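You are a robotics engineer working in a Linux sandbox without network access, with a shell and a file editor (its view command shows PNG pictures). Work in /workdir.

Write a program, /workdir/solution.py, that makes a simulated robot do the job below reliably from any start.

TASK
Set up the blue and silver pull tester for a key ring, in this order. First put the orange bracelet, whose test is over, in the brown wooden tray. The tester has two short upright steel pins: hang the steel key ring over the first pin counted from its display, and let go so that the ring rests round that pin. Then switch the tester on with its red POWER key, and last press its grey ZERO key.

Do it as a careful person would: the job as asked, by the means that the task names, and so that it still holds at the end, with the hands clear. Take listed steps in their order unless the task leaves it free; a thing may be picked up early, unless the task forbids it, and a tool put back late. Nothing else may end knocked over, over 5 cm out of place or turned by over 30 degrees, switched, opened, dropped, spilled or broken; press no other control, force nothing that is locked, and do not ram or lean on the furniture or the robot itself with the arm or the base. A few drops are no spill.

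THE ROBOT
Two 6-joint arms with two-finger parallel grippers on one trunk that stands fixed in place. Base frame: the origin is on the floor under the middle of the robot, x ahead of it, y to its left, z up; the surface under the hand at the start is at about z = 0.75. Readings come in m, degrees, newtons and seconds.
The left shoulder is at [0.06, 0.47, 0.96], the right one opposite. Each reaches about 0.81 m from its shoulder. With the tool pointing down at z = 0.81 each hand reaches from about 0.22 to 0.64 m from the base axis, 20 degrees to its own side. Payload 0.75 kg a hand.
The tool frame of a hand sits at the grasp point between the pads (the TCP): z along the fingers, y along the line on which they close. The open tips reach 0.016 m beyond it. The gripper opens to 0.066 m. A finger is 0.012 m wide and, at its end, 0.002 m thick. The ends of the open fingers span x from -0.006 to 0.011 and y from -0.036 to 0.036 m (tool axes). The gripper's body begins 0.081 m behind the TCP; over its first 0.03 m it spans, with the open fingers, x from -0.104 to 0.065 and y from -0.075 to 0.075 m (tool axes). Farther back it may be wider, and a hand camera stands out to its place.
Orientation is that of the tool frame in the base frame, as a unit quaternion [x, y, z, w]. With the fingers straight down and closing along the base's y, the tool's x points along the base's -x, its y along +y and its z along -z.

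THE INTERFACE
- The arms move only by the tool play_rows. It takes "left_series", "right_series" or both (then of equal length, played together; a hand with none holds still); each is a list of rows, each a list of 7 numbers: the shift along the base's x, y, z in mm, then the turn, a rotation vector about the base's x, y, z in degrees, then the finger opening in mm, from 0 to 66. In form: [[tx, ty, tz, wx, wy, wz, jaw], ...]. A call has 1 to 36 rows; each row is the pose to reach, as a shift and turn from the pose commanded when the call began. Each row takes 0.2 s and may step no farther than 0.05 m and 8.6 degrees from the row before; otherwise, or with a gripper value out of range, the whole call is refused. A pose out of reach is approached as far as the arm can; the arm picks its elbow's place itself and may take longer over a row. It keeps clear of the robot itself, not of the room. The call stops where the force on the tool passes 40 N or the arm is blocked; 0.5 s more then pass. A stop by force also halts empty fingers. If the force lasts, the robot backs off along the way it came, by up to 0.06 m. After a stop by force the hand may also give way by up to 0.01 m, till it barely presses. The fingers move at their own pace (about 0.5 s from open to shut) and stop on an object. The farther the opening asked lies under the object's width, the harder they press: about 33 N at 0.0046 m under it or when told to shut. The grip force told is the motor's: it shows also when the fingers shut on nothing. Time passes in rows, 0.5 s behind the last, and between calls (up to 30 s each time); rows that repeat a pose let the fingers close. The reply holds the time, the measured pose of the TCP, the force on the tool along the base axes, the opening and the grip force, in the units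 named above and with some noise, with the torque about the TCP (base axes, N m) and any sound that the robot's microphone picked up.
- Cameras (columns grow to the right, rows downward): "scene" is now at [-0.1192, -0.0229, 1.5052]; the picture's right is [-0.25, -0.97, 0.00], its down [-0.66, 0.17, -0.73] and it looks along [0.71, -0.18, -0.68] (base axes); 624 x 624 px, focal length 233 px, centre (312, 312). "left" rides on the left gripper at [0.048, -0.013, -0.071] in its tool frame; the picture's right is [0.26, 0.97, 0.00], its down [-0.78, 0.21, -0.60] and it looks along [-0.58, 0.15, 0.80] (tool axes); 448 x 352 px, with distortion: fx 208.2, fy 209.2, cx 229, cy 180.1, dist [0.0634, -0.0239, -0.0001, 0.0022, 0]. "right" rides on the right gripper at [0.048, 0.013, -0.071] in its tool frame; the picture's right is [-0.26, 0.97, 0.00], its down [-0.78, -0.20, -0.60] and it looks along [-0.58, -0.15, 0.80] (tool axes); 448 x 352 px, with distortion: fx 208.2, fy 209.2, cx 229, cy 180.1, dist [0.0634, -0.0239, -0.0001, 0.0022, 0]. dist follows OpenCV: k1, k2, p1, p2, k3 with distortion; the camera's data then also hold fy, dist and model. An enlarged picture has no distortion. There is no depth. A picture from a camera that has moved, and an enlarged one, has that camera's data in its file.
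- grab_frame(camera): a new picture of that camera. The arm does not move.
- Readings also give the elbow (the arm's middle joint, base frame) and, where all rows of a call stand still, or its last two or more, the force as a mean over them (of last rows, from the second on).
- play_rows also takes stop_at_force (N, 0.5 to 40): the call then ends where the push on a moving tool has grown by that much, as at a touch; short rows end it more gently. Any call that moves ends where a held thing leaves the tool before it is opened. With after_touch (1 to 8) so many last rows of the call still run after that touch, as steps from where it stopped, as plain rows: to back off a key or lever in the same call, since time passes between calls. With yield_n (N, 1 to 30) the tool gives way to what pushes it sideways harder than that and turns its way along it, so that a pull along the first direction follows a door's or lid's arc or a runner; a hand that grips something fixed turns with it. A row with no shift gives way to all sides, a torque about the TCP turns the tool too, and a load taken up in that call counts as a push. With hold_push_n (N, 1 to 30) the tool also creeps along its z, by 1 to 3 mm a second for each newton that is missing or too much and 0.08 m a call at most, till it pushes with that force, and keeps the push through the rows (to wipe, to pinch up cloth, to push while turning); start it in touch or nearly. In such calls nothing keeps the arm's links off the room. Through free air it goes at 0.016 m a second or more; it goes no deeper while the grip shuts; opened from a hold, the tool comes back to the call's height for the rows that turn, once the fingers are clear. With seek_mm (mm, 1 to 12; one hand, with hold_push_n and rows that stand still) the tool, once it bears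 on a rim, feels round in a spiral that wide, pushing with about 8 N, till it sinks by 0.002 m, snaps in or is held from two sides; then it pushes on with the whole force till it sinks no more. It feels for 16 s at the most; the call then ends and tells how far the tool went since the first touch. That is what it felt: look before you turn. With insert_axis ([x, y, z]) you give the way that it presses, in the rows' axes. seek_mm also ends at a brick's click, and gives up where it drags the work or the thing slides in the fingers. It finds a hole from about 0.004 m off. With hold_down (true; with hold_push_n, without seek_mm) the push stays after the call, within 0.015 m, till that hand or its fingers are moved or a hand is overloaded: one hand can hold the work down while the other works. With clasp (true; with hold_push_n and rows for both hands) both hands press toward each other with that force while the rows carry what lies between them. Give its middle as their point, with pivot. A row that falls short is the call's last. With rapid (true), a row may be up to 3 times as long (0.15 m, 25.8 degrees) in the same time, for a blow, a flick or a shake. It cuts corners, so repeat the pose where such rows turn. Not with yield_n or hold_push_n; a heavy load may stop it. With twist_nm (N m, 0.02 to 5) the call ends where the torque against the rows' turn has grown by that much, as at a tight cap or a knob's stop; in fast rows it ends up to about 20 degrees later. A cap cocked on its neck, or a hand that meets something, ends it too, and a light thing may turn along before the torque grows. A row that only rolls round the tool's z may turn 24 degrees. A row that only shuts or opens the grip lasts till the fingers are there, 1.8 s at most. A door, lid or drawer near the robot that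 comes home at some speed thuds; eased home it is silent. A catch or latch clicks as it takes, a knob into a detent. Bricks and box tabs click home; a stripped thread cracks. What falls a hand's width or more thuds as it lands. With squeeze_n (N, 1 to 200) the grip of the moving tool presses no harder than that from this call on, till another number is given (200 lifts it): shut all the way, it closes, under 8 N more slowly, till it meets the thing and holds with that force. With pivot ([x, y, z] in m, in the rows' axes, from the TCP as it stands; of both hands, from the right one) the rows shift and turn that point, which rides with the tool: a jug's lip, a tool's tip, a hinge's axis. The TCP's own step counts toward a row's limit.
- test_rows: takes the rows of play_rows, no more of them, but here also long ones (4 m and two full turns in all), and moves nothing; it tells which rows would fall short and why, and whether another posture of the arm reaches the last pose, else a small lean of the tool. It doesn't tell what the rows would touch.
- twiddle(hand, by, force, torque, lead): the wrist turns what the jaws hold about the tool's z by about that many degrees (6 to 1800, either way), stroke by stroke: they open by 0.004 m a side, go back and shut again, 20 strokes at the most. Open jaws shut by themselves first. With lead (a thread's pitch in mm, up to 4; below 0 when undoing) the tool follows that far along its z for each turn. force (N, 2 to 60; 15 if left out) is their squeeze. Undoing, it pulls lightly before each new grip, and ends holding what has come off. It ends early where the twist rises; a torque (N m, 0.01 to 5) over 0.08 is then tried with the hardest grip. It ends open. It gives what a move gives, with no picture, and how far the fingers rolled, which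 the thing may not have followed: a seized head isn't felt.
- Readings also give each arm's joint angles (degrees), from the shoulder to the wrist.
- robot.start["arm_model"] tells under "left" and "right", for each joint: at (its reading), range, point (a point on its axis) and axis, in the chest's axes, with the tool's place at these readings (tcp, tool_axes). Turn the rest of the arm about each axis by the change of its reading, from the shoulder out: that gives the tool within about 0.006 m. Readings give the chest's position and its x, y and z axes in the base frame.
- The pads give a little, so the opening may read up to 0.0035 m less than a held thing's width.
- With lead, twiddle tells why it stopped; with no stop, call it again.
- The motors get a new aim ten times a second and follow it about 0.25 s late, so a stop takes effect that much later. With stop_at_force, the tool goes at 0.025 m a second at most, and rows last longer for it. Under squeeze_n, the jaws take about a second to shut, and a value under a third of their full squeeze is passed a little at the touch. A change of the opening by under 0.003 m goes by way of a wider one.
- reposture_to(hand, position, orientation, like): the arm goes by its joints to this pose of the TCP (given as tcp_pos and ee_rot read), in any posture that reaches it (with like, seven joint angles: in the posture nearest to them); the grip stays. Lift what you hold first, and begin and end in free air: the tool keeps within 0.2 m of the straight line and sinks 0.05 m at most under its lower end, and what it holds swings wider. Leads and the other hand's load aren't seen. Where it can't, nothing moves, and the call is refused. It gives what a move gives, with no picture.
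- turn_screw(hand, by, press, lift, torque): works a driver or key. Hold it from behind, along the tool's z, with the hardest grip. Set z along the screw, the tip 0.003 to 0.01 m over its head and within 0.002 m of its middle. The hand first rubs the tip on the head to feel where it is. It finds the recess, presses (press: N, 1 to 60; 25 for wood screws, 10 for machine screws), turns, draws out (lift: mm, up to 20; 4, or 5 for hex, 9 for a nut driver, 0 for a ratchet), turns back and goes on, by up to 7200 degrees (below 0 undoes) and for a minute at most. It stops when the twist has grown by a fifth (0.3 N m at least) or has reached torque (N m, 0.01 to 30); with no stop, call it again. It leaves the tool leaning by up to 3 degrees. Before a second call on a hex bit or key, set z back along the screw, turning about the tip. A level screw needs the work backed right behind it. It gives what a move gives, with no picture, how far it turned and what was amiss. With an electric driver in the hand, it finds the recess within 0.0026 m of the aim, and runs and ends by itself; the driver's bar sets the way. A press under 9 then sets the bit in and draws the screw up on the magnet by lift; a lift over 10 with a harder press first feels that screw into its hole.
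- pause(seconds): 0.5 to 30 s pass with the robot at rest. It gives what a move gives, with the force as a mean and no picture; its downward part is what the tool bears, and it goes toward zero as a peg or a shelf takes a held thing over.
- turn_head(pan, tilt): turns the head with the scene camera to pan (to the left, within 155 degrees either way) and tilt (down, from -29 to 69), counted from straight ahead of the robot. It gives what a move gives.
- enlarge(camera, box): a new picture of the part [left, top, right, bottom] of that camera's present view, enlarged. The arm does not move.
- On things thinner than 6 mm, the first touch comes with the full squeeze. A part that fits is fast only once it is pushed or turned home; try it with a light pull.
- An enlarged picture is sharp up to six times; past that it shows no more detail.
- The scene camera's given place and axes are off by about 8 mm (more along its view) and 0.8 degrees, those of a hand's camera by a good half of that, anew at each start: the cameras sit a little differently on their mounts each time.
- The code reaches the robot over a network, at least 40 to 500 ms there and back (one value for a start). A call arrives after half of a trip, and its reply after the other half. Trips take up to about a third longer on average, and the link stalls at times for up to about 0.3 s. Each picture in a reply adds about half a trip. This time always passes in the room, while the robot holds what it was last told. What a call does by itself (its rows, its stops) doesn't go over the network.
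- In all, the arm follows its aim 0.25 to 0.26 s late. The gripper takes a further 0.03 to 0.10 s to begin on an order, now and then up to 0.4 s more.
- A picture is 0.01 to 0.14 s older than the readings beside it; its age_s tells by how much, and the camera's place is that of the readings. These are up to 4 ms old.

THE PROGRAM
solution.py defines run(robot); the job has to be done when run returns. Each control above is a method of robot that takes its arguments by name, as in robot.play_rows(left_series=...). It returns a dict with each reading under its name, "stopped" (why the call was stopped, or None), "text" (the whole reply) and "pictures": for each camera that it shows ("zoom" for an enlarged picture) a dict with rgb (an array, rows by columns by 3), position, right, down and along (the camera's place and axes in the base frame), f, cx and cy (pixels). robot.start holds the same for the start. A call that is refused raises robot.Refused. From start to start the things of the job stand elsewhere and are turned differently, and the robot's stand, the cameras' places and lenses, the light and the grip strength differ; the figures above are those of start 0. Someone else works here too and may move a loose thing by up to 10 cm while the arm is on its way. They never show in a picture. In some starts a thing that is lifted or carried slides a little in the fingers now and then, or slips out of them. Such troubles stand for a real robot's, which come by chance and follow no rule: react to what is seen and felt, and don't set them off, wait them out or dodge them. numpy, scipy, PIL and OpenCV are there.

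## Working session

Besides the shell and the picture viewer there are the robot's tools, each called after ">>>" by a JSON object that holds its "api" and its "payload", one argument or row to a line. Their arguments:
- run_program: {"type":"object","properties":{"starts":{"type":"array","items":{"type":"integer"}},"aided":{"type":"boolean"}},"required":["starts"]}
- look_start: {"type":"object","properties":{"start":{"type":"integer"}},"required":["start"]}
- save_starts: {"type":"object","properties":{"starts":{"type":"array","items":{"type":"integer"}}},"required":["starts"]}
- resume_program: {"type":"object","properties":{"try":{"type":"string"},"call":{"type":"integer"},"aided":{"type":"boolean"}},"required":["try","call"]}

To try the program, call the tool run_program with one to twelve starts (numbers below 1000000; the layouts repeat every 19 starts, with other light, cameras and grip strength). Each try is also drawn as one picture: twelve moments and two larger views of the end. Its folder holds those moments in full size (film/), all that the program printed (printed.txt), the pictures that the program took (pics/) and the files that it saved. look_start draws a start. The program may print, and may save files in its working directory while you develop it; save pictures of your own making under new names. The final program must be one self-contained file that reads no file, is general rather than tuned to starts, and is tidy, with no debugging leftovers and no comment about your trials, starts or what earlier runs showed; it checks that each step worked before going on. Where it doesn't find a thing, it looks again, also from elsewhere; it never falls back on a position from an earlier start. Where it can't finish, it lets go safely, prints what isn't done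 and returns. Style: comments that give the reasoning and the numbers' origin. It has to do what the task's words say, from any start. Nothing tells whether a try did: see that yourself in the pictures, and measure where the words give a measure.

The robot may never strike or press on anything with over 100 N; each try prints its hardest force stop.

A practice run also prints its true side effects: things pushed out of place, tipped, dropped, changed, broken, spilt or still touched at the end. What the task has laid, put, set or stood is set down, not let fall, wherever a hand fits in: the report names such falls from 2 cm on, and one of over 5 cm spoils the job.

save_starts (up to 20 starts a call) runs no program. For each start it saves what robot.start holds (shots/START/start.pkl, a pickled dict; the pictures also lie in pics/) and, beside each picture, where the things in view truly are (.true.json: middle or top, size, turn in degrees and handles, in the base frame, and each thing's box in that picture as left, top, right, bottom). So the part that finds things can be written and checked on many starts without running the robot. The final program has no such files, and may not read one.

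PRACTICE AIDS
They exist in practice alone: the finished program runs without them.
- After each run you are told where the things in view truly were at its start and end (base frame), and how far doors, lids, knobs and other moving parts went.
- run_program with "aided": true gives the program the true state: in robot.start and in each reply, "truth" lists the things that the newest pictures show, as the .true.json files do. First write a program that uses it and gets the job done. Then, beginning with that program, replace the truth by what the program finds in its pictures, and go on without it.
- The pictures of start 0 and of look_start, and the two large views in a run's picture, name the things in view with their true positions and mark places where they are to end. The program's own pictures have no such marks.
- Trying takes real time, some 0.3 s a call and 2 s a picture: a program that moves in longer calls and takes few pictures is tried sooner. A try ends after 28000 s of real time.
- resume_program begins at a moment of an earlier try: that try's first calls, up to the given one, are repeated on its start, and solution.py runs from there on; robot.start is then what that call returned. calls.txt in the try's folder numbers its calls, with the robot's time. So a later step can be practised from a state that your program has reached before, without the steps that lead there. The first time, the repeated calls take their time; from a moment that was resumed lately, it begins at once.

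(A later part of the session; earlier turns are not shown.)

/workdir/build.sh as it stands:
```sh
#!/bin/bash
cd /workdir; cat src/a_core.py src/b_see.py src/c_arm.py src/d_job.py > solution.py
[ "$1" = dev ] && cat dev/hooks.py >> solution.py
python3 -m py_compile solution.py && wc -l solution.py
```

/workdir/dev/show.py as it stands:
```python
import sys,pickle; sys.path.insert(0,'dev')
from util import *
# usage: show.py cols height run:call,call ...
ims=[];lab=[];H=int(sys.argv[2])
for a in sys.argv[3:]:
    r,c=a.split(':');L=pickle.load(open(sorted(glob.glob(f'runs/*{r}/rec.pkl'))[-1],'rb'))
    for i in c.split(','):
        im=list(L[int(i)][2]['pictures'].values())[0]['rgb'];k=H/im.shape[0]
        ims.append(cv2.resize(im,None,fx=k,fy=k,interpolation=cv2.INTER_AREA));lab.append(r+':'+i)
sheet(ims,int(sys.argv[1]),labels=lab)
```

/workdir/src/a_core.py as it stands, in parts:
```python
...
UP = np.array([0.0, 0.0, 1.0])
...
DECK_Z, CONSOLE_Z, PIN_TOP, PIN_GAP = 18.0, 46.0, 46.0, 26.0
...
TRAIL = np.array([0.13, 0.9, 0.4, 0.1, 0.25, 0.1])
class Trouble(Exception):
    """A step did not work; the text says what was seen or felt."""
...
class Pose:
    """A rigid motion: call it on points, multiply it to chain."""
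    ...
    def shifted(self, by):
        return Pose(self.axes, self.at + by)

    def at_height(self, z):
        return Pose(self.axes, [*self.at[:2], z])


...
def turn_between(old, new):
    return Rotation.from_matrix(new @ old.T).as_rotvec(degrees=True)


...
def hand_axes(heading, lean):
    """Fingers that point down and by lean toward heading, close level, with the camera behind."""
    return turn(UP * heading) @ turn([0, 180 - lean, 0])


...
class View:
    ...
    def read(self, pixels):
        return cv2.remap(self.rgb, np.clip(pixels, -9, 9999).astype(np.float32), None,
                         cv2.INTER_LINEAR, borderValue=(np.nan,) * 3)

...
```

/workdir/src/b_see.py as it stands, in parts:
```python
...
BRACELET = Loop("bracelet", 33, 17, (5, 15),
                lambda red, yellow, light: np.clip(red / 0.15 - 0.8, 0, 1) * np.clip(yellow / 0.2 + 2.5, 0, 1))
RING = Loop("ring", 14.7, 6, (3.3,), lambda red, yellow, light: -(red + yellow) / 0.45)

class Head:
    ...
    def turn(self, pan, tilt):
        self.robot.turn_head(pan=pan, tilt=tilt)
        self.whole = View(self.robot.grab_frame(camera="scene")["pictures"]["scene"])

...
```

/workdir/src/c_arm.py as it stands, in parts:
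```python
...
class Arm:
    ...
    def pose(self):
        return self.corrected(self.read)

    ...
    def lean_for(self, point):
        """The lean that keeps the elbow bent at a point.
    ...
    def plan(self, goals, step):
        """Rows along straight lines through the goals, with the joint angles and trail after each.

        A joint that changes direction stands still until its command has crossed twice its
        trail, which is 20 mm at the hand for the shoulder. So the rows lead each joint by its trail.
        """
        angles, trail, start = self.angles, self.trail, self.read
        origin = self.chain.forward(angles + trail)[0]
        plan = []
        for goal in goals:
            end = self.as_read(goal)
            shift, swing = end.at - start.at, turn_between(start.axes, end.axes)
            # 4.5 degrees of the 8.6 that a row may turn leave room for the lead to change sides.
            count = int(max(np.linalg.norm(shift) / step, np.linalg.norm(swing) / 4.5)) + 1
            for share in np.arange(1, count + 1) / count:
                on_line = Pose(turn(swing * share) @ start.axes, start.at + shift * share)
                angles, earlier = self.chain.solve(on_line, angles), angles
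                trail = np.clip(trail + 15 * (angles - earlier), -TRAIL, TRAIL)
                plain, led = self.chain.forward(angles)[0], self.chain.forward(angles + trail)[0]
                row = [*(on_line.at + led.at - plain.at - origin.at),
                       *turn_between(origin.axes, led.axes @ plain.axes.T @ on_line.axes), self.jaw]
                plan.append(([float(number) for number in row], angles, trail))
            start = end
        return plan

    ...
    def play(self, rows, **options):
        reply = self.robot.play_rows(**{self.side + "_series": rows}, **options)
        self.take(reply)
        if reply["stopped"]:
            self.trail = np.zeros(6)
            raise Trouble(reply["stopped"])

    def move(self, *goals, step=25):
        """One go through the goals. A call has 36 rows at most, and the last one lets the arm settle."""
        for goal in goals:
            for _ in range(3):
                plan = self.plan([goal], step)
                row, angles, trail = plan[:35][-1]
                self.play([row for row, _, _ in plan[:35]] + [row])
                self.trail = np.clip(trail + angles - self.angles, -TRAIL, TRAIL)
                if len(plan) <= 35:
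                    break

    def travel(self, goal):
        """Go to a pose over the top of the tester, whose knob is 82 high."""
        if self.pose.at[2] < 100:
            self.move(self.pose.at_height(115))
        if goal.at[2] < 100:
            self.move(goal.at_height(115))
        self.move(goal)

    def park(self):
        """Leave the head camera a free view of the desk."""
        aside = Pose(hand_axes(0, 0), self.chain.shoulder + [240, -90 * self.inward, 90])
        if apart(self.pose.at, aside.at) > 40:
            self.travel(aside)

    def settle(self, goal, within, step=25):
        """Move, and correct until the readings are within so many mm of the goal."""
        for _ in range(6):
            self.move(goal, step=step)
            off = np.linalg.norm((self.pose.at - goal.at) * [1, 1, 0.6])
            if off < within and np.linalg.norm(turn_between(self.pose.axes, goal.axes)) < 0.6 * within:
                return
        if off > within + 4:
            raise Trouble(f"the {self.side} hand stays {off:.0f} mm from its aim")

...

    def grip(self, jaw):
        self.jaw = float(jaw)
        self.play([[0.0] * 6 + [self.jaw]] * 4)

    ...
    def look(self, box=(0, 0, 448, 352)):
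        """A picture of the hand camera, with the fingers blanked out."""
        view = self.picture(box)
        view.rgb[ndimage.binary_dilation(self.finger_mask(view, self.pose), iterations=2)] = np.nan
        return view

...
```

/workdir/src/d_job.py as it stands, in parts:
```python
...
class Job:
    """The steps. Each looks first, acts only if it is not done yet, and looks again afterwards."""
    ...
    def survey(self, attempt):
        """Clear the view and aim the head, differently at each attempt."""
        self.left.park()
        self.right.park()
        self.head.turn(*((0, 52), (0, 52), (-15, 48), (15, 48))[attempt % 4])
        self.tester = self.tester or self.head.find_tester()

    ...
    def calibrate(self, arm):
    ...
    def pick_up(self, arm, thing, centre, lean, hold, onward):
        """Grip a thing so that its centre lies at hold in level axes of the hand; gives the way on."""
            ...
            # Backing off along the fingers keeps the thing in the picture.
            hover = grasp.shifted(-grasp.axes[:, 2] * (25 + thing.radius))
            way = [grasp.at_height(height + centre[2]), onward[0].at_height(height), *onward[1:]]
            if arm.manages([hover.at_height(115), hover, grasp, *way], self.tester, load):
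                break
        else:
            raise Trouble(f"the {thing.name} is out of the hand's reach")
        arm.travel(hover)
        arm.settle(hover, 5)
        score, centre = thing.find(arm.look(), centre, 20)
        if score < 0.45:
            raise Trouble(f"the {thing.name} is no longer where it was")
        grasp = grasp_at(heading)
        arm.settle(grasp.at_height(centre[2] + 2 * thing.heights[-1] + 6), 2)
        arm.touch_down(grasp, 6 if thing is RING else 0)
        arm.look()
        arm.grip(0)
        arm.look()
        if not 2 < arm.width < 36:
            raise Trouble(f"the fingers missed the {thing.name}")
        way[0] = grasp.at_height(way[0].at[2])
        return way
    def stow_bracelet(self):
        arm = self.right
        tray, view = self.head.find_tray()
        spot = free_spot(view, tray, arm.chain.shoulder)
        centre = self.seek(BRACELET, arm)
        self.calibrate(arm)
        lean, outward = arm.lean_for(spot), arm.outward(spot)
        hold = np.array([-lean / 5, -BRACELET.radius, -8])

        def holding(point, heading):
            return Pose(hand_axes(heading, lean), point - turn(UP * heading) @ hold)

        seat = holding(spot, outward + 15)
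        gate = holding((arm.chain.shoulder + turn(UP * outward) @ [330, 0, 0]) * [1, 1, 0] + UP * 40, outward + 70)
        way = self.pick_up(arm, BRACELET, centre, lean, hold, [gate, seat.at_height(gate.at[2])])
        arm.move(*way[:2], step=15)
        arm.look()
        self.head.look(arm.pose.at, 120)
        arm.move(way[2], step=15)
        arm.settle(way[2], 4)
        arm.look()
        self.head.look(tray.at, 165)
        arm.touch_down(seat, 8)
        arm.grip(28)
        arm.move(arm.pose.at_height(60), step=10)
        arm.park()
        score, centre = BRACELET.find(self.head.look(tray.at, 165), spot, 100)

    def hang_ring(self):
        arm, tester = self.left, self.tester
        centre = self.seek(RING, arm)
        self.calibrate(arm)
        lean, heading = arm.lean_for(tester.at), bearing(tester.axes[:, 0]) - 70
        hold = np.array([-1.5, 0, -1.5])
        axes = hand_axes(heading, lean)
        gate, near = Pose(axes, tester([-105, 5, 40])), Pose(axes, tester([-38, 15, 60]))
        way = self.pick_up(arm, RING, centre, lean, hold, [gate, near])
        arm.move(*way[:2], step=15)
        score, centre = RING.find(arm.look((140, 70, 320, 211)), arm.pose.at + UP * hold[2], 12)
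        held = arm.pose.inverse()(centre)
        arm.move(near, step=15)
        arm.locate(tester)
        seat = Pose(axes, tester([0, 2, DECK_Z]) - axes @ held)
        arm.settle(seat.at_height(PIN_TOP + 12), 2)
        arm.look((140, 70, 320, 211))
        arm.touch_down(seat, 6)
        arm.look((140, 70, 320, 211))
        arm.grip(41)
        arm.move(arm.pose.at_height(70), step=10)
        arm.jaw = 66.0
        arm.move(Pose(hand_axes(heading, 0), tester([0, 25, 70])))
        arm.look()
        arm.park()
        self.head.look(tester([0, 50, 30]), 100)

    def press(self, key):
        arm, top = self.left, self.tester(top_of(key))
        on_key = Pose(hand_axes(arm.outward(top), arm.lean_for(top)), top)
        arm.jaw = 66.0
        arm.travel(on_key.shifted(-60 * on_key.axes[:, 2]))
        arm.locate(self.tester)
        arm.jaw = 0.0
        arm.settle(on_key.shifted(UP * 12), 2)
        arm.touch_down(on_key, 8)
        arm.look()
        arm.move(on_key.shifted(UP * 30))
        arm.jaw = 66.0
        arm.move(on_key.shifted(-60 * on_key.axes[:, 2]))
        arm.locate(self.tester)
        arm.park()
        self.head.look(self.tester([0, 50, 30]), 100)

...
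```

```bash
cd /workdir && python3 - <<'E'
s=open('src/c_arm.py').read()
s=s.replace('''trail = np.clip(trail + 15 * (angles - earlier), -TRAIL, TRAIL)''','''trail = np.clip(trail + 15 * (angles - earlier), np.minimum(trail, -TRAIL), np.maximum(trail, TRAIL))''')
a=s.index('    def move(self');b=s.index('    def travel')
s=s[:a]+'''    def move(self, *goals, step=25):
        """One go through the goals. A call has 36 rows at most, and the last one lets the arm settle."""
        for goal in goals:
            for _ in range(3):
                plan, before = self.plan([goal], step), self.angles
                row, angles, trail = plan[:35][-1]
                self.play([row for row, _, _ in plan[:35]] + [row])
                # A joint that stood still has stored the step that it was to make.
                stood = (np.abs(self.angles - before) < 0.12) & (len(plan) == 1)
                self.trail = np.where(stood, np.clip(trail + angles - self.angles, -2 * TRAIL, 2 * TRAIL),
                                      np.clip(trail, -TRAIL, TRAIL))
                if len(plan) <= 35:
                    break

'''+s[b:]
a=s.index('    def settle(self');b=s.index('    def grip')
s=s[:a]+'''    def settle(self, goal, within):
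        """Move, and correct until the readings are within so many mm of the goal, or twice that in height."""
        for _ in range(6):
            self.move(goal, step=15)
            off = np.linalg.norm((self.pose.at - goal.at) * [1, 1, 0.5])
            if off < within and np.linalg.norm(turn_between(self.pose.axes, goal.axes)) < 0.5 * within:
                return
        if off > within + 4:
            raise Trouble(f"the {self.side} hand stays {off:.0f} mm from its aim")

    def touch_down(self, goal, beyond):
        """Sink in short steps until something bears the hand, or it is beyond mm under the goal.

        Gives the height left. Friction reads as 3 to 8 N on the way down, so a touch is known by the
        hand falling behind its steps while the force grows past what it read in free air.
        """
        free_force, behind = 5.0, 0.0
        height = self.pose.at[2] - goal.at[2]
        for _ in range(40):
            stride = np.clip(height / 2.5, 1.5, 5)
            self.move(goal.shifted(UP * (height - stride)))
            sunk = height + goal.at[2] - self.pose.at[2]
            height -= sunk
            behind = behind + stride - sunk if sunk < stride / 2 else 0.0
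            if not behind:
                free_force = np.clip(self.upward_force, free_force, 10)
            # Where a touch is due, less proof will do.
            if (height < -beyond or self.upward_force > free_force + (3 if height < 5 else 6)
                    or (height < 5 and behind > 4 and self.upward_force > 2)):
                break
        return height

'''+s[b:]
open('src/c_arm.py','w').write(s)
s=open('src/d_job.py').read()
s=s.replace("hold = np.array([-lean / 5, -BRACELET.radius, -8])","hold = np.array([-lean / 8, -BRACELET.radius, -11])")
s=s.replace("hold = np.array([-1.5, 0, -1.5])","hold = np.array([-1.0, 0, -3.5])")
s=s.replace('''        way = self.pick_up(arm, BRACELET, centre, lean, hold, [gate, seat.at_height(gate.at[2])])
        arm.move(*way[:2], step=15)
        arm.look()
        self.head.look(arm.pose.at, 120)
        arm.move(way[2], step=15)
        arm.settle(way[2], 4)
        arm.look()
        self.head.look(tray.at, 165)
        arm.touch_down(seat, 8)
''','''        porch = holding(spot - turn(UP * outward) @ [190, 0, -38], outward + 40)
        way = self.pick_up(arm, BRACELET, centre, lean, hold, [gate, porch, seat.at_height(porch.at[2])])
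        arm.move(*way[:3], step=15)
        arm.look()
        arm.settle(way[3], 8)
        arm.look()
        arm.touch_down(seat, 12)
''')
s=s.replace("        arm.settle(hover, 5)\n","        arm.settle(hover, 8)\n").replace("2 * thing.heights[-1] + 6), 2)","2 * thing.heights[-1] + 10), 4)")
s=s.replace("arm.settle(seat.at_height(PIN_TOP + 12), 2)","arm.settle(seat.at_height(PIN_TOP + 15), 3)").replace("tester([-38, 15, 60])","tester([-38, 15, 64])")
s=s.replace("arm.settle(on_key.shifted(UP * 12), 2)","arm.settle(on_key.shifted(UP * 14), 3)").replace("arm.lean_for(top)), top)","arm.lean_for(top)), top + UP * 2)")
s=s.replace("arm.move(Pose(hand_axes(heading, 0), tester([0, 25, 70])))","arm.move(Pose(hand_axes(heading, 5), tester([-15, 35, 70])))")
open('src/d_job.py','w').write(s)
s=open('src/b_see.py').read()
s=s.replace("-(red + yellow) / 0.45)","np.maximum(-(red + yellow) / 0.4, 0))")
open('src/b_see.py','w').write(s)
E
./build.sh dev
cat > dev/lg.sh <<'E'
#!/bin/bash
# usage: lg.sh run from to
d=$(ls -d /workdir/runs/*$1 | tail -1)
sed -E 's/ +/ /g; s/\[ /[/g; s/\. / /g; s/\.\]/]/g; s/ \]/]/g' $d/log.txt | awk -v a=${2:-0} -v b=${3:-9999} '{if($1+0>0)n=$1+0} n>=a&&n<=b' | cut -c1-190
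E
chmod +x dev/lg.sh
```

```text
885 solution.py
```

>>> {"api": "run_program", "payload": {
  "starts": [1,0,8,17],
  "aided": true
}}

```text
start 1: the program ran to its end; ended at 175 s after 150 calls; force stops 0; side effects: none; picture: runs/009_start1/film.png
truly, at the start (base frame, m): orange bracelet middle [0.239, -0.16, 0.759], turned 168.0 degrees; wooden tray top [0.715, -0.28, 0.754], turned -90.0 degrees; large key ring middle [0.256, 0.122, 0.752], turned -133.0 degrees; tester pins top [0.525, 0.08, 0.768], turned -90.0 degrees; tester power key middle [0.501, 0.202, 0.798], slid to -0.0 (shut 0.0, open 0.002); tester zero key middle [0.501, 0.17, 0.798], slid to -0.0 (shut 0.0, open 0.002); fuser plunger middle [0.6, 0.33, 0.886], slid to -0.0 (shut 0.0, open 0.022); tester slide middle [0.525, -0.003, 0.789], slid to -0.0 (shut 0.0, open 0.045); blue zip pull middle [0.485, 0.388, 0.754], turned -85.0 degrees; cord end fuser middle [0.6, 0.4, 0.813], turned -90.0 degrees; counter clear key middle [0.506, -0.164, 0.787], slid to -0.0 (shut 0.0, open 0.002); counter add key middle [0.506, -0.196, 0.787], slid to -0.0 (shut 0.0, open 0.002); fuser power key middle [0.57, 0.475, 0.792], slid to -0.0 (shut 0.0, open 0.002); tally counter middle [0.52, -0.18, 0.767], turned -90.0 degrees; jig slider middle [0.685, 0.0, 0.783], slid to 0.0 (shut 0.0, open 0.08); bracelet jig middle [0.685, 0.02, 0.784], turned -90.0 degrees
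truly, at the end (base frame, m): orange bracelet middle [0.743, -0.25, 0.764], turned 60.0 degrees; wooden tray top [0.715, -0.28, 0.754], turned -90.0 degrees; large key ring middle [0.525, 0.097, 0.77], turned -137.0 degrees; tester pins top [0.525, 0.08, 0.768], turned -90.0 degrees; tester power key middle [0.501, 0.202, 0.798], slid to -0.0 (shut 0.0, open 0.002); tester zero key middle [0.501, 0.17, 0.798], slid to -0.0 (shut 0.0, open 0.002); order card middle [0.31, 0.7, 0.75], turned -86.0 degrees; rubber stamp middle [0.5, 0.64, 0.789], turned -80.0 degrees; length of olive paracord middle [0.466, -0.663, 0.752]; length of olive paracord middle [0.478, -0.643, 0.752]; fuser power key middle [0.57, 0.475, 0.792], slid to -0.0 (shut 0.0, open 0.002); ink pad middle [0.43, 0.78, 0.757], turned -90.0 degrees; lighter button middle [0.348, -0.786, 0.755], slid to -0.0 (shut 0.0, open 0.004); yellow lighter middle [0.313, -0.795, 0.756], turned -177.0 degrees; blue zip pull middle [0.485, 0.388, 0.754], turned -85.0 degrees; length of olive paracord middle [0.529, -0.605, 0.752]
truly, parts that move: tester power key slides from 0 (shut) to 2 (open) mm: -0 at the start, -0 to 1.5 on the way, -0 at the end; tester zero key slides from 0 (shut) to 2 (open) mm: -0 at the start, -0 to 1.5 on the way, -0 at the end; fuser plunger slides from 0 (shut) to 22 (open) mm: -0 at the start, -0 to -0 on the way, -0 at the end; tester slide slides from 0 (shut) to 45 (open) mm: -0 at the start, -0 to -0 on the way, -0 at the end; counter clear key slides from 0 (shut) to 2 (open) mm: -0 at the start, -0 to -0 on the way, -0 at the end; counter add key slides from 0 (shut) to 2 (open) mm: -0 at the start, -0 to -0 on the way, -0 at the end; fuser power key slides from 0 (shut)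 to 2 (open) mm: -0 at the start, -0 to -0 on the way, -0 at the end; jig slider slides from 0 (shut) to 80 (open) mm: 0 at the start, 0 to 0 on the way, 0 at the end

start 0: the program ran to its end; ended at 192 s after 143 calls; force stops 0; side effects: none; picture: runs/009_start0/film.png
truly, at the start (base frame, m): orange bracelet middle [0.328, -0.331, 0.759], turned -5.0 degrees; wooden tray top [0.665, -0.38, 0.754], turned -90.0 degrees; large key ring middle [0.367, 0.013, 0.752], turned 179.0 degrees; tester pins top [0.475, -0.02, 0.768], turned -90.0 degrees; tester power key middle [0.451, 0.102, 0.798], slid to -0.0 (shut 0.0, open 0.002); tester zero key middle [0.451, 0.07, 0.798], slid to -0.0 (shut 0.0, open 0.002); tester slide middle [0.475, -0.103, 0.789], slid to -0.0 (shut 0.0, open 0.045); counter clear key middle [0.456, -0.264, 0.787], slid to -0.0 (shut 0.0, open 0.002); counter add key middle [0.456, -0.296, 0.787], slid to -0.0 (shut 0.0, open 0.002); tally counter middle [0.47, -0.28, 0.767], turned -90.0 degrees; fuser plunger middle [0.55, 0.23, 0.886], slid to -0.0 (shut 0.0, open 0.022); jig slider middle [0.635, -0.1, 0.783], slid to 0.0 (shut 0.0, open 0.08); blue zip pull middle [0.435, 0.288, 0.754], turned -85.0 degrees; black buckle middle [0.478, -0.416, 0.754], turned -20.0 degrees; bracelet jig middle [0.635, -0.08, 0.784], turned -90.0 degrees; cord end fuser middle [0.55, 0.3, 0.813], turned -90.0 degrees
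truly, at the end (base frame, m): orange bracelet middle [0.689, -0.356, 0.764], turned -86.0 degrees; wooden tray top [0.667, -0.382, 0.754], turned -90.0 degrees; large key ring middle [0.472, -0.003, 0.77], turned 178.0 degrees; tester pins top [0.475, -0.02, 0.768], turned -90.0 degrees; tester power key middle [0.451, 0.102, 0.798], slid to -0.0 (shut 0.0, open 0.002); tester zero key middle [0.451, 0.07, 0.798], slid to -0.0 (shut 0.0, open 0.002); rubber stamp middle [0.45, 0.54, 0.789], turned -80.0 degrees; order card middle [0.26, 0.6, 0.75], turned -86.0 degrees; ink pad middle [0.38, 0.68, 0.757], turned -90.0 degrees; red bead middle [0.635, 0.597, 0.897], turned -90.0 degrees; red bead middle [0.631, 0.619, 0.897], turned -90.0 degrees; black buckle tongue middle [0.472, -0.432, 0.754], turned -20.0 degrees; black buckle middle [0.478, -0.416, 0.754], turned -20.0 degrees; length of olive paracord middle [0.428, -0.743, 0.752]; blotted order slip middle [0.485, 0.7, 0.751], its own corners [[0.45, 0.765, 0.75], [0.444, 0.639, 0.75], [0.52, 0.635, 0.75], [0.526, 0.761, 0.751]], 100% lying open; red bead middle [0.661, 0.616, 0.897], turned -90.0 degrees
truly, parts that move: tester power key slides from 0 (shut) to 2 (open) mm: -0 at the start, -0 to 1.5 on the way, -0 at the end; tester zero key slides from 0 (shut) to 2 (open) mm: -0 at the start, -0 to 1.5 on the way, -0 at the end; tester slide slides from 0 (shut) to 45 (open) mm: -0 at the start, -0 to -0 on the way, -0 at the end; counter clear key slides from 0 (shut) to 2 (open) mm: -0 at the start, -0 to -0 on the way, -0 at the end; counter add key slides from 0 (shut) to 2 (open) mm: -0 at the start, -0 to -0 on the way, -0 at the end; fuser plunger slides from 0 (shut) to 22 (open) mm: -0 at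 the start, -0 to -0 on the way, -0 at the end; jig slider slides from 0 (shut) to 80 (open) mm: 0 at the start, 0 to 0 on the way, 0 at the end; fuser power key slides from 0 (shut) to 2 (open) mm: -0 at the start, -0 to -0 on the way, -0 at the end

start 8: the program ran to its end; ended at 170 s after 151 calls; force stops 0; side effects: none; picture: runs/009_start8/film.png
truly, at the start (base frame, m): orange bracelet middle [0.274, -0.168, 0.759], turned -44.0 degrees; wooden tray top [0.665, -0.23, 0.754], turned -90.0 degrees; large key ring middle [0.335, 0.251, 0.752], turned 4.0 degrees; tester pins top [0.475, 0.13, 0.768], turned -90.0 degrees; tester power key middle [0.451, 0.252, 0.798], slid to -0.0 (shut 0.0, open 0.002); tester zero key middle [0.451, 0.22, 0.798], slid to -0.0 (shut 0.0, open 0.002); fuser plunger middle [0.55, 0.38, 0.886], slid to -0.0 (shut 0.0, open 0.022); blue zip pull middle [0.435, 0.438, 0.754], turned -85.0 degrees; counter clear key middle [0.456, -0.114, 0.787], slid to -0.0 (shut 0.0, open 0.002); counter add key middle [0.456, -0.146, 0.787], slid to -0.0 (shut 0.0, open 0.002); cord end fuser middle [0.55, 0.45, 0.813], turned -90.0 degrees; fuser power key middle [0.52, 0.525, 0.792], slid to -0.0 (shut 0.0, open 0.002); tester slide middle [0.475, 0.047, 0.789], slid to -0.0 (shut 0.0, open 0.045); tally counter middle [0.47, -0.13, 0.767], turned -90.0 degrees; black buckle middle [0.478, -0.266, 0.754], turned -20.0 degrees; black buckle tongue middle [0.472, -0.282, 0.754], turned -20.0 degrees
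truly, at the end (base frame, m): orange bracelet middle [0.697, -0.207, 0.764], turned -132.0 degrees; wooden tray top [0.664, -0.23, 0.754], turned -90.0 degrees; large key ring middle [0.474, 0.148, 0.77], turned -1.0 degrees; tester pins top [0.475, 0.13, 0.768], turned -90.0 degrees; tester power key middle [0.451, 0.252, 0.798], slid to -0.0 (shut 0.0, open 0.002); tester zero key middle [0.451, 0.22, 0.798], slid to -0.0 (shut 0.0, open 0.002); fuser power key middle [0.52, 0.525, 0.792], slid to -0.0 (shut 0.0, open 0.002); rubber stamp middle [0.45, 0.69, 0.789], turned -80.0 degrees; fuser plunger middle [0.55, 0.38, 0.886], slid to -0.0 (shut 0.0, open 0.022); blue zip pull middle [0.435, 0.438, 0.754], turned -85.0 degrees; length of olive paracord middle [0.416, -0.613, 0.752]; length of olive paracord middle [0.428, -0.593, 0.752]; order card middle [0.26, 0.75, 0.75], turned -86.0 degrees; lighter button middle [0.298, -0.736, 0.755], slid to -0.0 (shut 0.0, open 0.004); length of olive paracord middle [0.48, -0.554, 0.752]; yellow lighter middle [0.263, -0.745, 0.756], turned -177.0 degrees
truly, parts that move: tester power key slides from 0 (shut) to 2 (open) mm: -0 at the start, -0 to 1.5 on the way, -0 at the end; tester zero key slides from 0 (shut) to 2 (open) mm: -0 at the start, -0 to 1.5 on the way, -0 at the end; fuser plunger slides from 0 (shut) to 22 (open) mm: -0 at the start, -0 to -0 on the way, -0 at the end; counter clear key slides from 0 (shut) to 2 (open) mm: -0 at the start, -0 to -0 on the way, -0 at the end; counter add key slides from 0 (shut) to 2 (open) mm: -0 at the start, -0 to -0 on the way, -0 at the end; fuser power key slides from 0 (shut) to 2 (open) mm: -0 at the start, -0 to -0 on the way, -0 at the end; tester slide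 slides from 0 (shut) to 45 (open) mm: -0 at the start, -0 to -0 on the way, -0 at the end; jig slider slides from 0 (shut) to 80 (open) mm: 0 at the start, 0 to 0 on the way, 0 at the end

start 17: the program ran to its end; ended at 228 s after 146 calls; force stops 0; side effects: none; picture: runs/009_start17/film.png
truly, at the start (base frame, m): orange bracelet middle [0.352, -0.083, 0.759], turned -144.0 degrees; wooden tray top [0.715, -0.28, 0.754], turned -90.0 degrees; large key ring middle [0.222, 0.029, 0.752], turned -35.0 degrees; tester pins top [0.525, 0.08, 0.768], turned -90.0 degrees; tester power key middle [0.501, 0.202, 0.798], slid to -0.0 (shut 0.0, open 0.002); tester zero key middle [0.501, 0.17, 0.798], slid to -0.0 (shut 0.0, open 0.002); tester slide middle [0.525, -0.003, 0.789], slid to -0.0 (shut 0.0, open 0.045); counter clear key middle [0.506, -0.164, 0.787], slid to -0.0 (shut 0.0, open 0.002); counter add key middle [0.506, -0.196, 0.787], slid to -0.0 (shut 0.0, open 0.002); fuser plunger middle [0.6, 0.33, 0.886], slid to -0.0 (shut 0.0, open 0.022); tally counter middle [0.52, -0.18, 0.767], turned -90.0 degrees; blue zip pull middle [0.485, 0.388, 0.754], turned -85.0 degrees
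truly, at the end (base frame, m): orange bracelet middle [0.352, -0.083, 0.759], turned -144.0 degrees; wooden tray top [0.715, -0.28, 0.754], turned -90.0 degrees; large key ring middle [0.526, 0.095, 0.77], turned 43.0 degrees; tester pins top [0.525, 0.08, 0.768], turned -90.0 degrees; tester power key middle [0.501, 0.202, 0.798], slid to -0.0 (shut 0.0, open 0.002); tester zero key middle [0.501, 0.17, 0.798], slid to -0.0 (shut 0.0, open 0.002); order card middle [0.31, 0.7, 0.75], turned -86.0 degrees; length of olive paracord middle [0.466, -0.663, 0.752]; length of olive paracord middle [0.478, -0.643, 0.752]; rubber stamp middle [0.5, 0.64, 0.789], turned -80.0 degrees; lighter button middle [0.348, -0.786, 0.755], slid to -0.0 (shut 0.0, open 0.004); yellow lighter middle [0.313, -0.795, 0.756], turned -177.0 degrees; length of olive paracord middle [0.53, -0.604, 0.752]; fuser power key middle [0.57, 0.475, 0.792], slid to -0.0 (shut 0.0, open 0.002); ink pad middle [0.43, 0.78, 0.757], turned -90.0 degrees; blue zip pull middle [0.485, 0.388, 0.754], turned -85.0 degrees
truly, parts that move: tester power key slides from 0 (shut) to 2 (open) mm: -0 at the start, -0 to 1.5 on the way, -0 at the end; tester zero key slides from 0 (shut) to 2 (open) mm: -0 at the start, -0 to 1.5 on the way, -0 at the end; tester slide slides from 0 (shut) to 45 (open) mm: -0 at the start, -0 to -0 on the way, -0 at the end; counter clear key slides from 0 (shut) to 2 (open) mm: -0 at the start, -0 to -0 on the way, -0 at the end; counter add key slides from 0 (shut) to 2 (open) mm: -0 at the start, -0 to -0 on the way, -0 at the end; fuser plunger slides from 0 (shut) to 22 (open) mm: -0 at the start, -0 to -0 on the way, -0 at the end; fuser power key slides from 0 (shut)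 to 2 (open) mm: -0 at the start, -0 to -0 on the way, -0 at the end; jig slider slides from 0 (shut) to 80 (open) mm: 0 at the start, 0 to 0 on the way, 0 at the end
stow_bracelet the bracelet is no longer where it was
stow_bracelet the bracelet is no longer where it was
stow_bracelet the bracelet is no longer where it was
```

```bash
cd /workdir && dev/lg.sh 009_start17 10 45 | grep -v move; echo; dev/lg.sh 009_start0 14 62
```

```text
10 find bracelet 0.88 [355.2 -78.6 0] err [-0.4 1.1]
12 find_mount True [51.3 16.5 -90.1]
14 fit [-8.3 -37.8 4.5 3.5 -0.9 1.6] 0.92
14 locate True [-0.8 11.7 4.5] [3.5 -0.9 1.6]
15 manages True 85 [322.8 -70.7 11]
19 find bracelet 0.43 [339.7 -58.7 0] err [-16 20.9]
PRINT stow_bracelet the bracelet is no longer where it was
20 grip (46,) w 46.1 [302.2 562.2 302.1] Fz 0.3 
21 grip (46,) w 46.1 [318.2 -108.2 54] Fz -8.8 
27 fit [-0.9 2.1 -0.3] 0.58
27 find_tray [717.9 -279.1 0] err [0.1 -0.7 -4]
28 find bracelet 0.84 [356.7 -80 0] err [1 -0.3]
29 find bracelet 0.88 [355.2 -78.6 0] err [-0.4 1.1]
30 manages True 85 [322.8 -70.7 11]
34 find bracelet 0.38 [341.1 -58.7 0] err [-14.6 20.9]
PRINT stow_bracelet the bracelet is no longer where it was
35 grip (46,) w 46.1 [302.3 562.1 302] Fz -0.3 
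36 grip (46,) w 46.1 [318.2 -109 54.5] Fz 5.6 
42 fit [0.4 1.3 -0.4] 0.75
42 find_tray [719.1 -279.9 0] err [1.4 -1.5 -4]
43 find bracelet 0.87 [356.7 -80 0] err [1 -0.3]
44 find bracelet 0.88 [356.7 -80 0] err [1 -0.3]
45 manages True 85 [324.2 -72.1 11]

14 fit [6.7 -4 2.8 0.9 4.1 0.4] 0.95
14 locate True [0.7 2 2.8] [0.9 4.1 0.4]
15 manages True 85 [292.7 -316.9 11]
16 move r [290.2 -344.8 115] err [3 7.9 13.9] [1.3 -0.4 -0.3] Fz -3.4 w 45.9 q [8 -14 146 42 44 -107] 
17 move r [290.2 -344.8 61.8] err [-2 -0.6 -2.6] [0.2 0.5 -0.2] Fz 6.2 w 45.9 q [7 0 150 57 33 -129] 
18 move r [290.2 -344.8 61.8] err [1.1 0.7 1.3] [0.1 -0.4 0.3] Fz -8.3 w 45.9 q [7 0 150 57 33 -128] 
19 find bracelet 0.74 [312.5 -338.9 0] err [-14.5 -15.1]
20 move r [279.9 -332.4 40] err [-1.3 -0.6 -1.7] [-0.3 0.4 -0.3] Fz 6.3 w 45.9 q [11 5 153 69 28 -138] obj [13.1 -47.5 -29.3] tilt 0
21 move r [279.9 -332.4 33.3] err [0.5 -0.3 0.3] [-0.1 -0.2 -0.3] Fz 6.6 w 45.9 q [11 6 153 73 27 -143] obj [13.5 -45.5 -24.7] tilt 0
22 move r [279.9 -332.4 28.7] err [-0.3 -0.4 -0.3] [0 -0.1 0.3] Fz 5.7 w 45.9 q [11 8 153 76 27 -146] obj [13 -46.4 -19.4] tilt 0
23 move r [279.9 -332.4 23.4] err [-0 0.6 0.4] [0.4 0.1 0.1] Fz 5.6 w 45.9 q [11 9 153 78 27 -149] obj [11.8 -46.3 -14.8] tilt 0
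24 move r [279.9 -332.4 18.8] err [-0.3 -0.1 0.7] [-0.1 -0.1 0.2] Fz 3.9 w 45.9 q [11 10 153 80 26 -151] obj [12.8 -46.4 -10.4] tilt 0
25 move r [279.9 -332.4 16.1] err [-0.5 -0.3 -0.8] [-0.1 0.2 -0.2] Fz 6.3 w 45.9 q [11 11 153 83 26 -153] obj [13 -46.7 -6.2] tilt 0
26 move r [279.9 -332.4 13.5] err [-0.2 -0.1 -0.2] [-0.1 0.3 -0.2] Fz 6.1 w 45.9 q [11 12 153 84 26 -154] obj [12.6 -46.4 -4.3] tilt 0
27 move r [279.9 -332.4 11.8] err [-0.3 0.2 -0.3] [-0.1 -0.2 0.3] Fz 2.8 w 45.9 q [11 12 153 85 26 -157] obj [12.6 -46.4 -2.5] tilt 0
28 move r [279.9 -332.4 10] err [0.1 0.3 0.4] [0 0 -0.1] Fz 6.4 w 45.9 q [11 13 153 86 26 -157] obj [12.5 -46.1 -1.5] tilt 0
28 touch_down -0.5488697317761773 [280 -332.1 10.5]
30 grip (0,) w 7.8 [281.4 -331.7 11] Fz 7.2 obj [0 -46.9 2] tilt 4
34 move r [481.3 -354.7 53] err [1.3 -2.5 -3.6] [-0.5 0.2 0.1] Fz 3.4 w 7.1 q [6 21 121 54 23 -94] obj [-4.9 -37.8 -3.4] tilt 2
36 move r [679.5 -308.4 53] err [-0.5 -1.7 -8.4] [-1.1 0.8 -0.1] Fz 2.6 w 7.1 q [13 48 68 7 32 -19] obj [-10 -37.6 -8.6] tilt 5
38 move r [679.5 -308.4 39.6] err [1.6 0.3 1.5] [0.2 -0.5 -0] Fz 4.9 w 7.1 q [13 49 70 10 30 -21] obj [-10.8 -37.3 -10.1] tilt 4
39 move r [679.5 -308.4 36.1] err [-0.8 0.5 -0.9] [0.2 0.1 0] Fz 4.4 w 7.1 q [13 49 70 10 30 -22] obj [-10.9 -37.5 -9.2] tilt 5
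40 move r [679.5 -308.4 30.2] err [-0.4 -0.2 -0.3] [-0.2 0.3 0.1] Fz 5.1 w 7.1 q [13 50 69 10 30 -21] obj [-11.1 -37.7 -8.9] tilt 5
41 move r [679.5 -308.4 24.9] err [0.6 0.2 1.2] [0.2 -0.5 0.1] Fz 4.9 w 7.1 q [13 50 70 11 28 -22] obj [-11.3 -38.1 -8] tilt 2
42 move r [679.5 -308.4 21.6] err [0.2 1.6 2.8] [-0.1 -0.3 -0.2] Fz 6.1 w 6.8 q [13 50 70 10 28 -21] obj [-11.7 -38.3 -4.4] tilt 5
43 move r [679.5 -308.4 20.7] err [0.7 2 3.2] [0.3 -0.2 0.2] Fz 7.8 w 6.8 q [13 50 69 11 28 -22] obj [-12.5 -37.3 -2.8] tilt 8
44 move r [679.5 -308.4 20.3] err [0.9 1.4 2.6] [-0 -0.4 0.3] Fz 9.6 w 6.5 q [13 51 70 10 28 -22] obj [-11.7 -38.2 -2.9] tilt 8
45 move r [679.5 -308.4 19.8] err [0.7 1.6 2.5] [0.1 -0.5 0.2] Fz 9.8 w 6.5 q [13 51 70 11 28 -22] obj [-11.6 -38.4 -2.2] tilt 9
46 move r [679.5 -308.4 19.3] err [0.6 1.5 2.7] [0.2 -0.1 0.4] Fz 8.8 w 6.5 q [13 51 69 11 28 -23] obj [-11.7 -38.3 -1] tilt 10
47 move r [679.5 -308.4 19.2] err [0.6 1.3 2.3] [0 0 -0.4] Fz 12.9 w 6.5 q [13 51 69 10 28 -21] obj [-11.2 -38.2 -1.5] tilt 9
47 touch_down 6.50112927193285 [680.1 -307.1 21.5]
48 grip (28,) w 27.5 [680 -306.7 21.9] Fz -0.3 obj [-11.3 -40.8 -7.9] tilt 0
49 move r [680 -306.7 60] err [-3.3 -9.4 -20.7] [0.2 -0.5 0.3] Fz -9.2 w 27.5 q [12 48 72 11 28 -23] obj [-4.3 -33.8 -25.3] tilt 0
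50 move r [676.7 -316.2 115] err [0.4 0.1 -2.4] [-0.1 0.4 0] Fz -8.3 w 27.5 q [12 41 69 9 38 -20] 
51 move r [299.9 -560.1 300] err [-2.7 -0.7 19.9] [-0.2 -1.5 0] Fz -9.3 w 27.5 q [-22 -23 109 1 89 -22] 
52 find bracelet 0.92 [688.2 -348 4] err [0.1 0.3]
55 find ring 0.89 [364.5 21 0] err [-1 0.7]
56 find ring 0.98 [365 20.5 0] err [-0.5 0.2]
57 move l [290 200 130] err [-1.1 10.3 -0.7] [0.2 -0.1 -0] Fz -0.6 w 50.0 q [50 15 105 -2 73 -9] 
58 find_mount True [48.2 -9.4 -86.9]
59 move l [446.4 135.1 110.5] err [1.1 -5.1 -6] [-0 0.5 -0] Fz 1.6 w 66.0 q [40 32 81 4 58 -19] 
60 fit [2.3 3.3 2.9 -1 3.6 0.8] 0.96
60 locate True [-0.7 12.3 2.9] [-1 3.6 0.8]
61 manages True -70 [365.3 19.6 3.5]
62 move l [360 34.4 115] err [4.9 -2.2 -5.8] [0.5 0.3 0.1] Fz -3.3 w 45.9 q [55 29 89 5 40 -20] 
```

```bash
cd /workdir && dev/lg.sh 009_start17 13 19; dev/lg.sh 009_start8 14 50 | grep -vE "move r .* (1|2|3)[0-9]\.?[0-9]?\] err" ; dev/lg.sh 009_start1 23 56| grep -vE "move r .* (1|2|3)[0-9]\.?[0-9]?\] err"; python3 dev/show.py 3 352 009_start17:14,19 009_start0:19,29,31,37
```

```text
13 move r [439.3 -54 162.6] err [3.3 7.8 -8.9] [0.1 0.2 -0.1] Fz -4.4 w 66.0 q [47 41 55 4 75 -24] 
14 fit [-8.3 -37.8 4.5 3.5 -0.9 1.6] 0.92
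14 locate True [-0.8 11.7 4.5] [3.5 -0.9 1.6]
15 manages True 85 [322.8 -70.7 11]
16 move r [319.6 -107.9 115] err [1.5 10 4.8] [0.4 0.2 -0.3] Fz -5.0 w 46.1 q [43 12 120 53 29 -83] 
17 move r [319.6 -107.9 55.4] err [2.3 -1 0.2] [0.3 -0 0.1] Fz 5.6 w 46.1 q [42 20 124 75 25 -108] 
18 move r [319.6 -107.9 55.4] err [-0.7 0.1 -1.2] [-0.2 -0 0.1] Fz -9.4 w 46.1 q [43 20 124 74 24 -107] 
19 find bracelet 0.43 [339.7 -58.7 0] err [-16 20.9]
PRINT stow_bracelet the bracelet is no longer where it was
14 fit [5.4 -11.8 2 1.1 1.5 1.1] 0.93
14 locate True [-0.6 -1.3 2] [1.1 1.5 1.1]
15 manages False 100 [238 -168.9 11]
16 manages False 85 [239 -160.2 11]
17 manages True 115 [239.4 -177.5 11]
19 move r [255.2 -211.3 55.4] err [0 -2.2 -1.5] [0 0.1 -0.4] Fz 6.6 w 46.0 q [29 15 136 62 44 -137] 
20 move r [255.2 -211.3 55.4] err [1.2 0.9 1] [0.2 -0.2 -0.2] Fz -10.5 w 46.0 q [30 14 135 62 44 -136] 
21 find bracelet 0.86 [264.3 -175.2 0] err [-8.9 -6.2]
22 move r [232.3 -184.6 40] err [-1.1 -2.4 -0.6] [-0.2 -0.1 0.1] Fz 5.6 w 46.0 q [37 17 137 70 40 -139] obj [-1.6 -45.7 -30.4] tilt 0
31 touch_down -1.4738089450864713 [232.9 -185.4 9.5]
33 grip (0,) w 6.3 [233 -185.5 9.7] Fz 4.2 obj [-12 -36.6 6.3] tilt 15
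37 move r [491.7 -255.1 53] err [2.6 -3 -4.6] [-1.2 0.3 -0.2] Fz 4.0 w 6.1 q [15 27 113 71 27 -109] obj [-8.9 -37.5 6.6] tilt 15
39 move r [677.3 -171 53] err [1.2 -3.2 -9.3] [-0.5 0.3 0.3] Fz 3.3 w 6.1 q [23 55 59 16 27 -27] obj [-7.5 -36.9 5.3] tilt 14
23 find bracelet 0.87 [239.1 -156.7 0] err [-3.8 -0.4]
24 move r [216.1 -180.8 40] err [-0.5 -1.6 -0.7] [0 0.1 0.1] Fz 6.4 w 45.9 q [37 23 126 49 55 -142] obj [-7.4 -37.1 -30.3] tilt 0
32 touch_down -0.20786130373895162 [217.2 -179.6 10.8]
34 grip (0,) w 6.5 [217.2 -178.6 10.6] Fz 5.1 obj [-7.1 -31.1 1.4] tilt 5
38 move r [541.8 -281.9 53] err [1.3 -1.5 -6.3] [-0.8 0.2 -0] Fz 5.5 w 6.5 q [10 31 106 65 29 -100] obj [-6.9 -35.8 4.3] tilt 6
40 move r [733.9 -214 53] err [0.8 -4.4 -9.5] [-0.9 0.3 0.2] Fz 3.1 w 6.5 q [18 64 41 12 37 -20] obj [-6.8 -34.9 5.5] tilt 7
51 move r [733.9 -214 9.7] err [-0.9 0.8 1.5] [0.3 0.1 0.1] Fz 6.2 w 6.5 q [18 67 42 14 33 -22] obj [-7.7 -34.8 4.8] tilt 7
52 move r [733.9 -214 9.7] err [-0.3 0.9 1.5] [0.2 0 0.2] Fz 9.4 w 6.5 q [18 67 42 14 33 -22] obj [-7.5 -35.1 4.8] tilt 7
53 move r [733.9 -214 9.7] err [-0.1 0.8 1.4] [-0.4 -0.1 -0] Fz 10.2 w 6.5 q [18 67 42 13 33 -21] obj [-6.5 -34.2 5.9] tilt 8
53 touch_down -3.939508273943124 [733.8 -213.2 11.1]
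54 grip (28,) w 27.5 [734.1 -213.6 9.4] Fz 6.9 obj [-6.2 -35.1 4.6] tilt 0
55 move r [734.1 -213.6 60] err [-2 -1 -13.2] [-0.7 1.6 0.1] Fz -6.9 w 27.5 q [18 64 41 11 39 -19] obj [-5.1 -34.8 -32.8] tilt 0
```

View /workdir/pics/m.png

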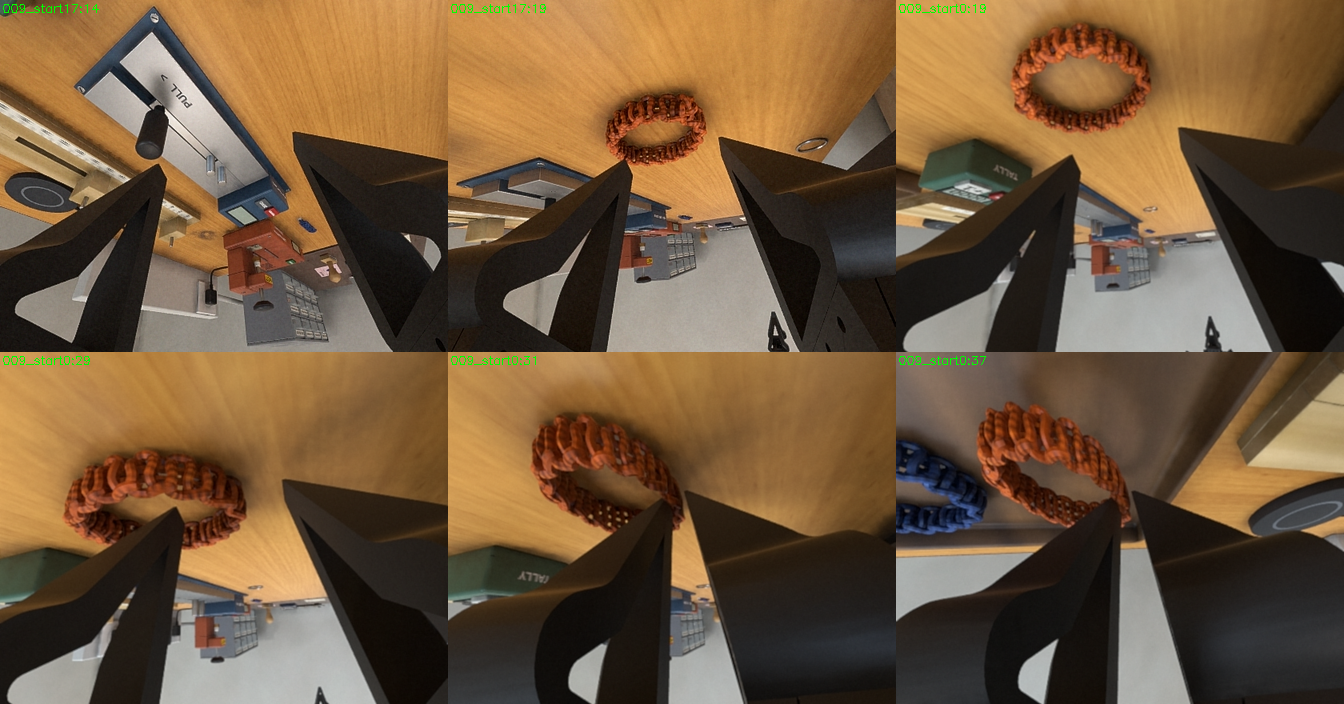

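```bash
cd /workdir && cat > dev/exp3.py <<'E'


def run(robot):
    job=Job(robot); job.survey(0); T=job.tester
    for arm,poses in ((job.right,[(h,l,p) for h,p in ((20,(-130,-120,125)),(55,(-110,-200,125)),(85,(-50,-240,125)),(115,(10,-250,125)),(145,(60,-220,125)),(70,(-170,-210,150))) for l in (0,20,38)]),
                      (job.left,[(h,l,p) for h,p in ((45,(-110,0,120)),(5,(-130,60,120)),(-40,(-90,120,120)),(-75,(-50,140,125)),(-105,(-40,150,170)),(-85,(-140,140,160))) for l in (0,18,35)])):
        job.calibrate(arm)
        for h,l,p in poses:
            g=Pose(hand_axes(h,l),T(p))
            q=np.array([a for _,a,_ in arm.plan([g],25)])
            if q[:,2].min()<50 or q[:,4].min()<15 or np.abs(q[:,[3,5]]).max()>172: continue
            arm.move(g); arm.look()
        arm.park()
E
cat src/a_core.py src/b_see.py src/c_arm.py src/d_job.py dev/exp3.py dev/hooks.py > solution.py
```

```text
(no output)
```

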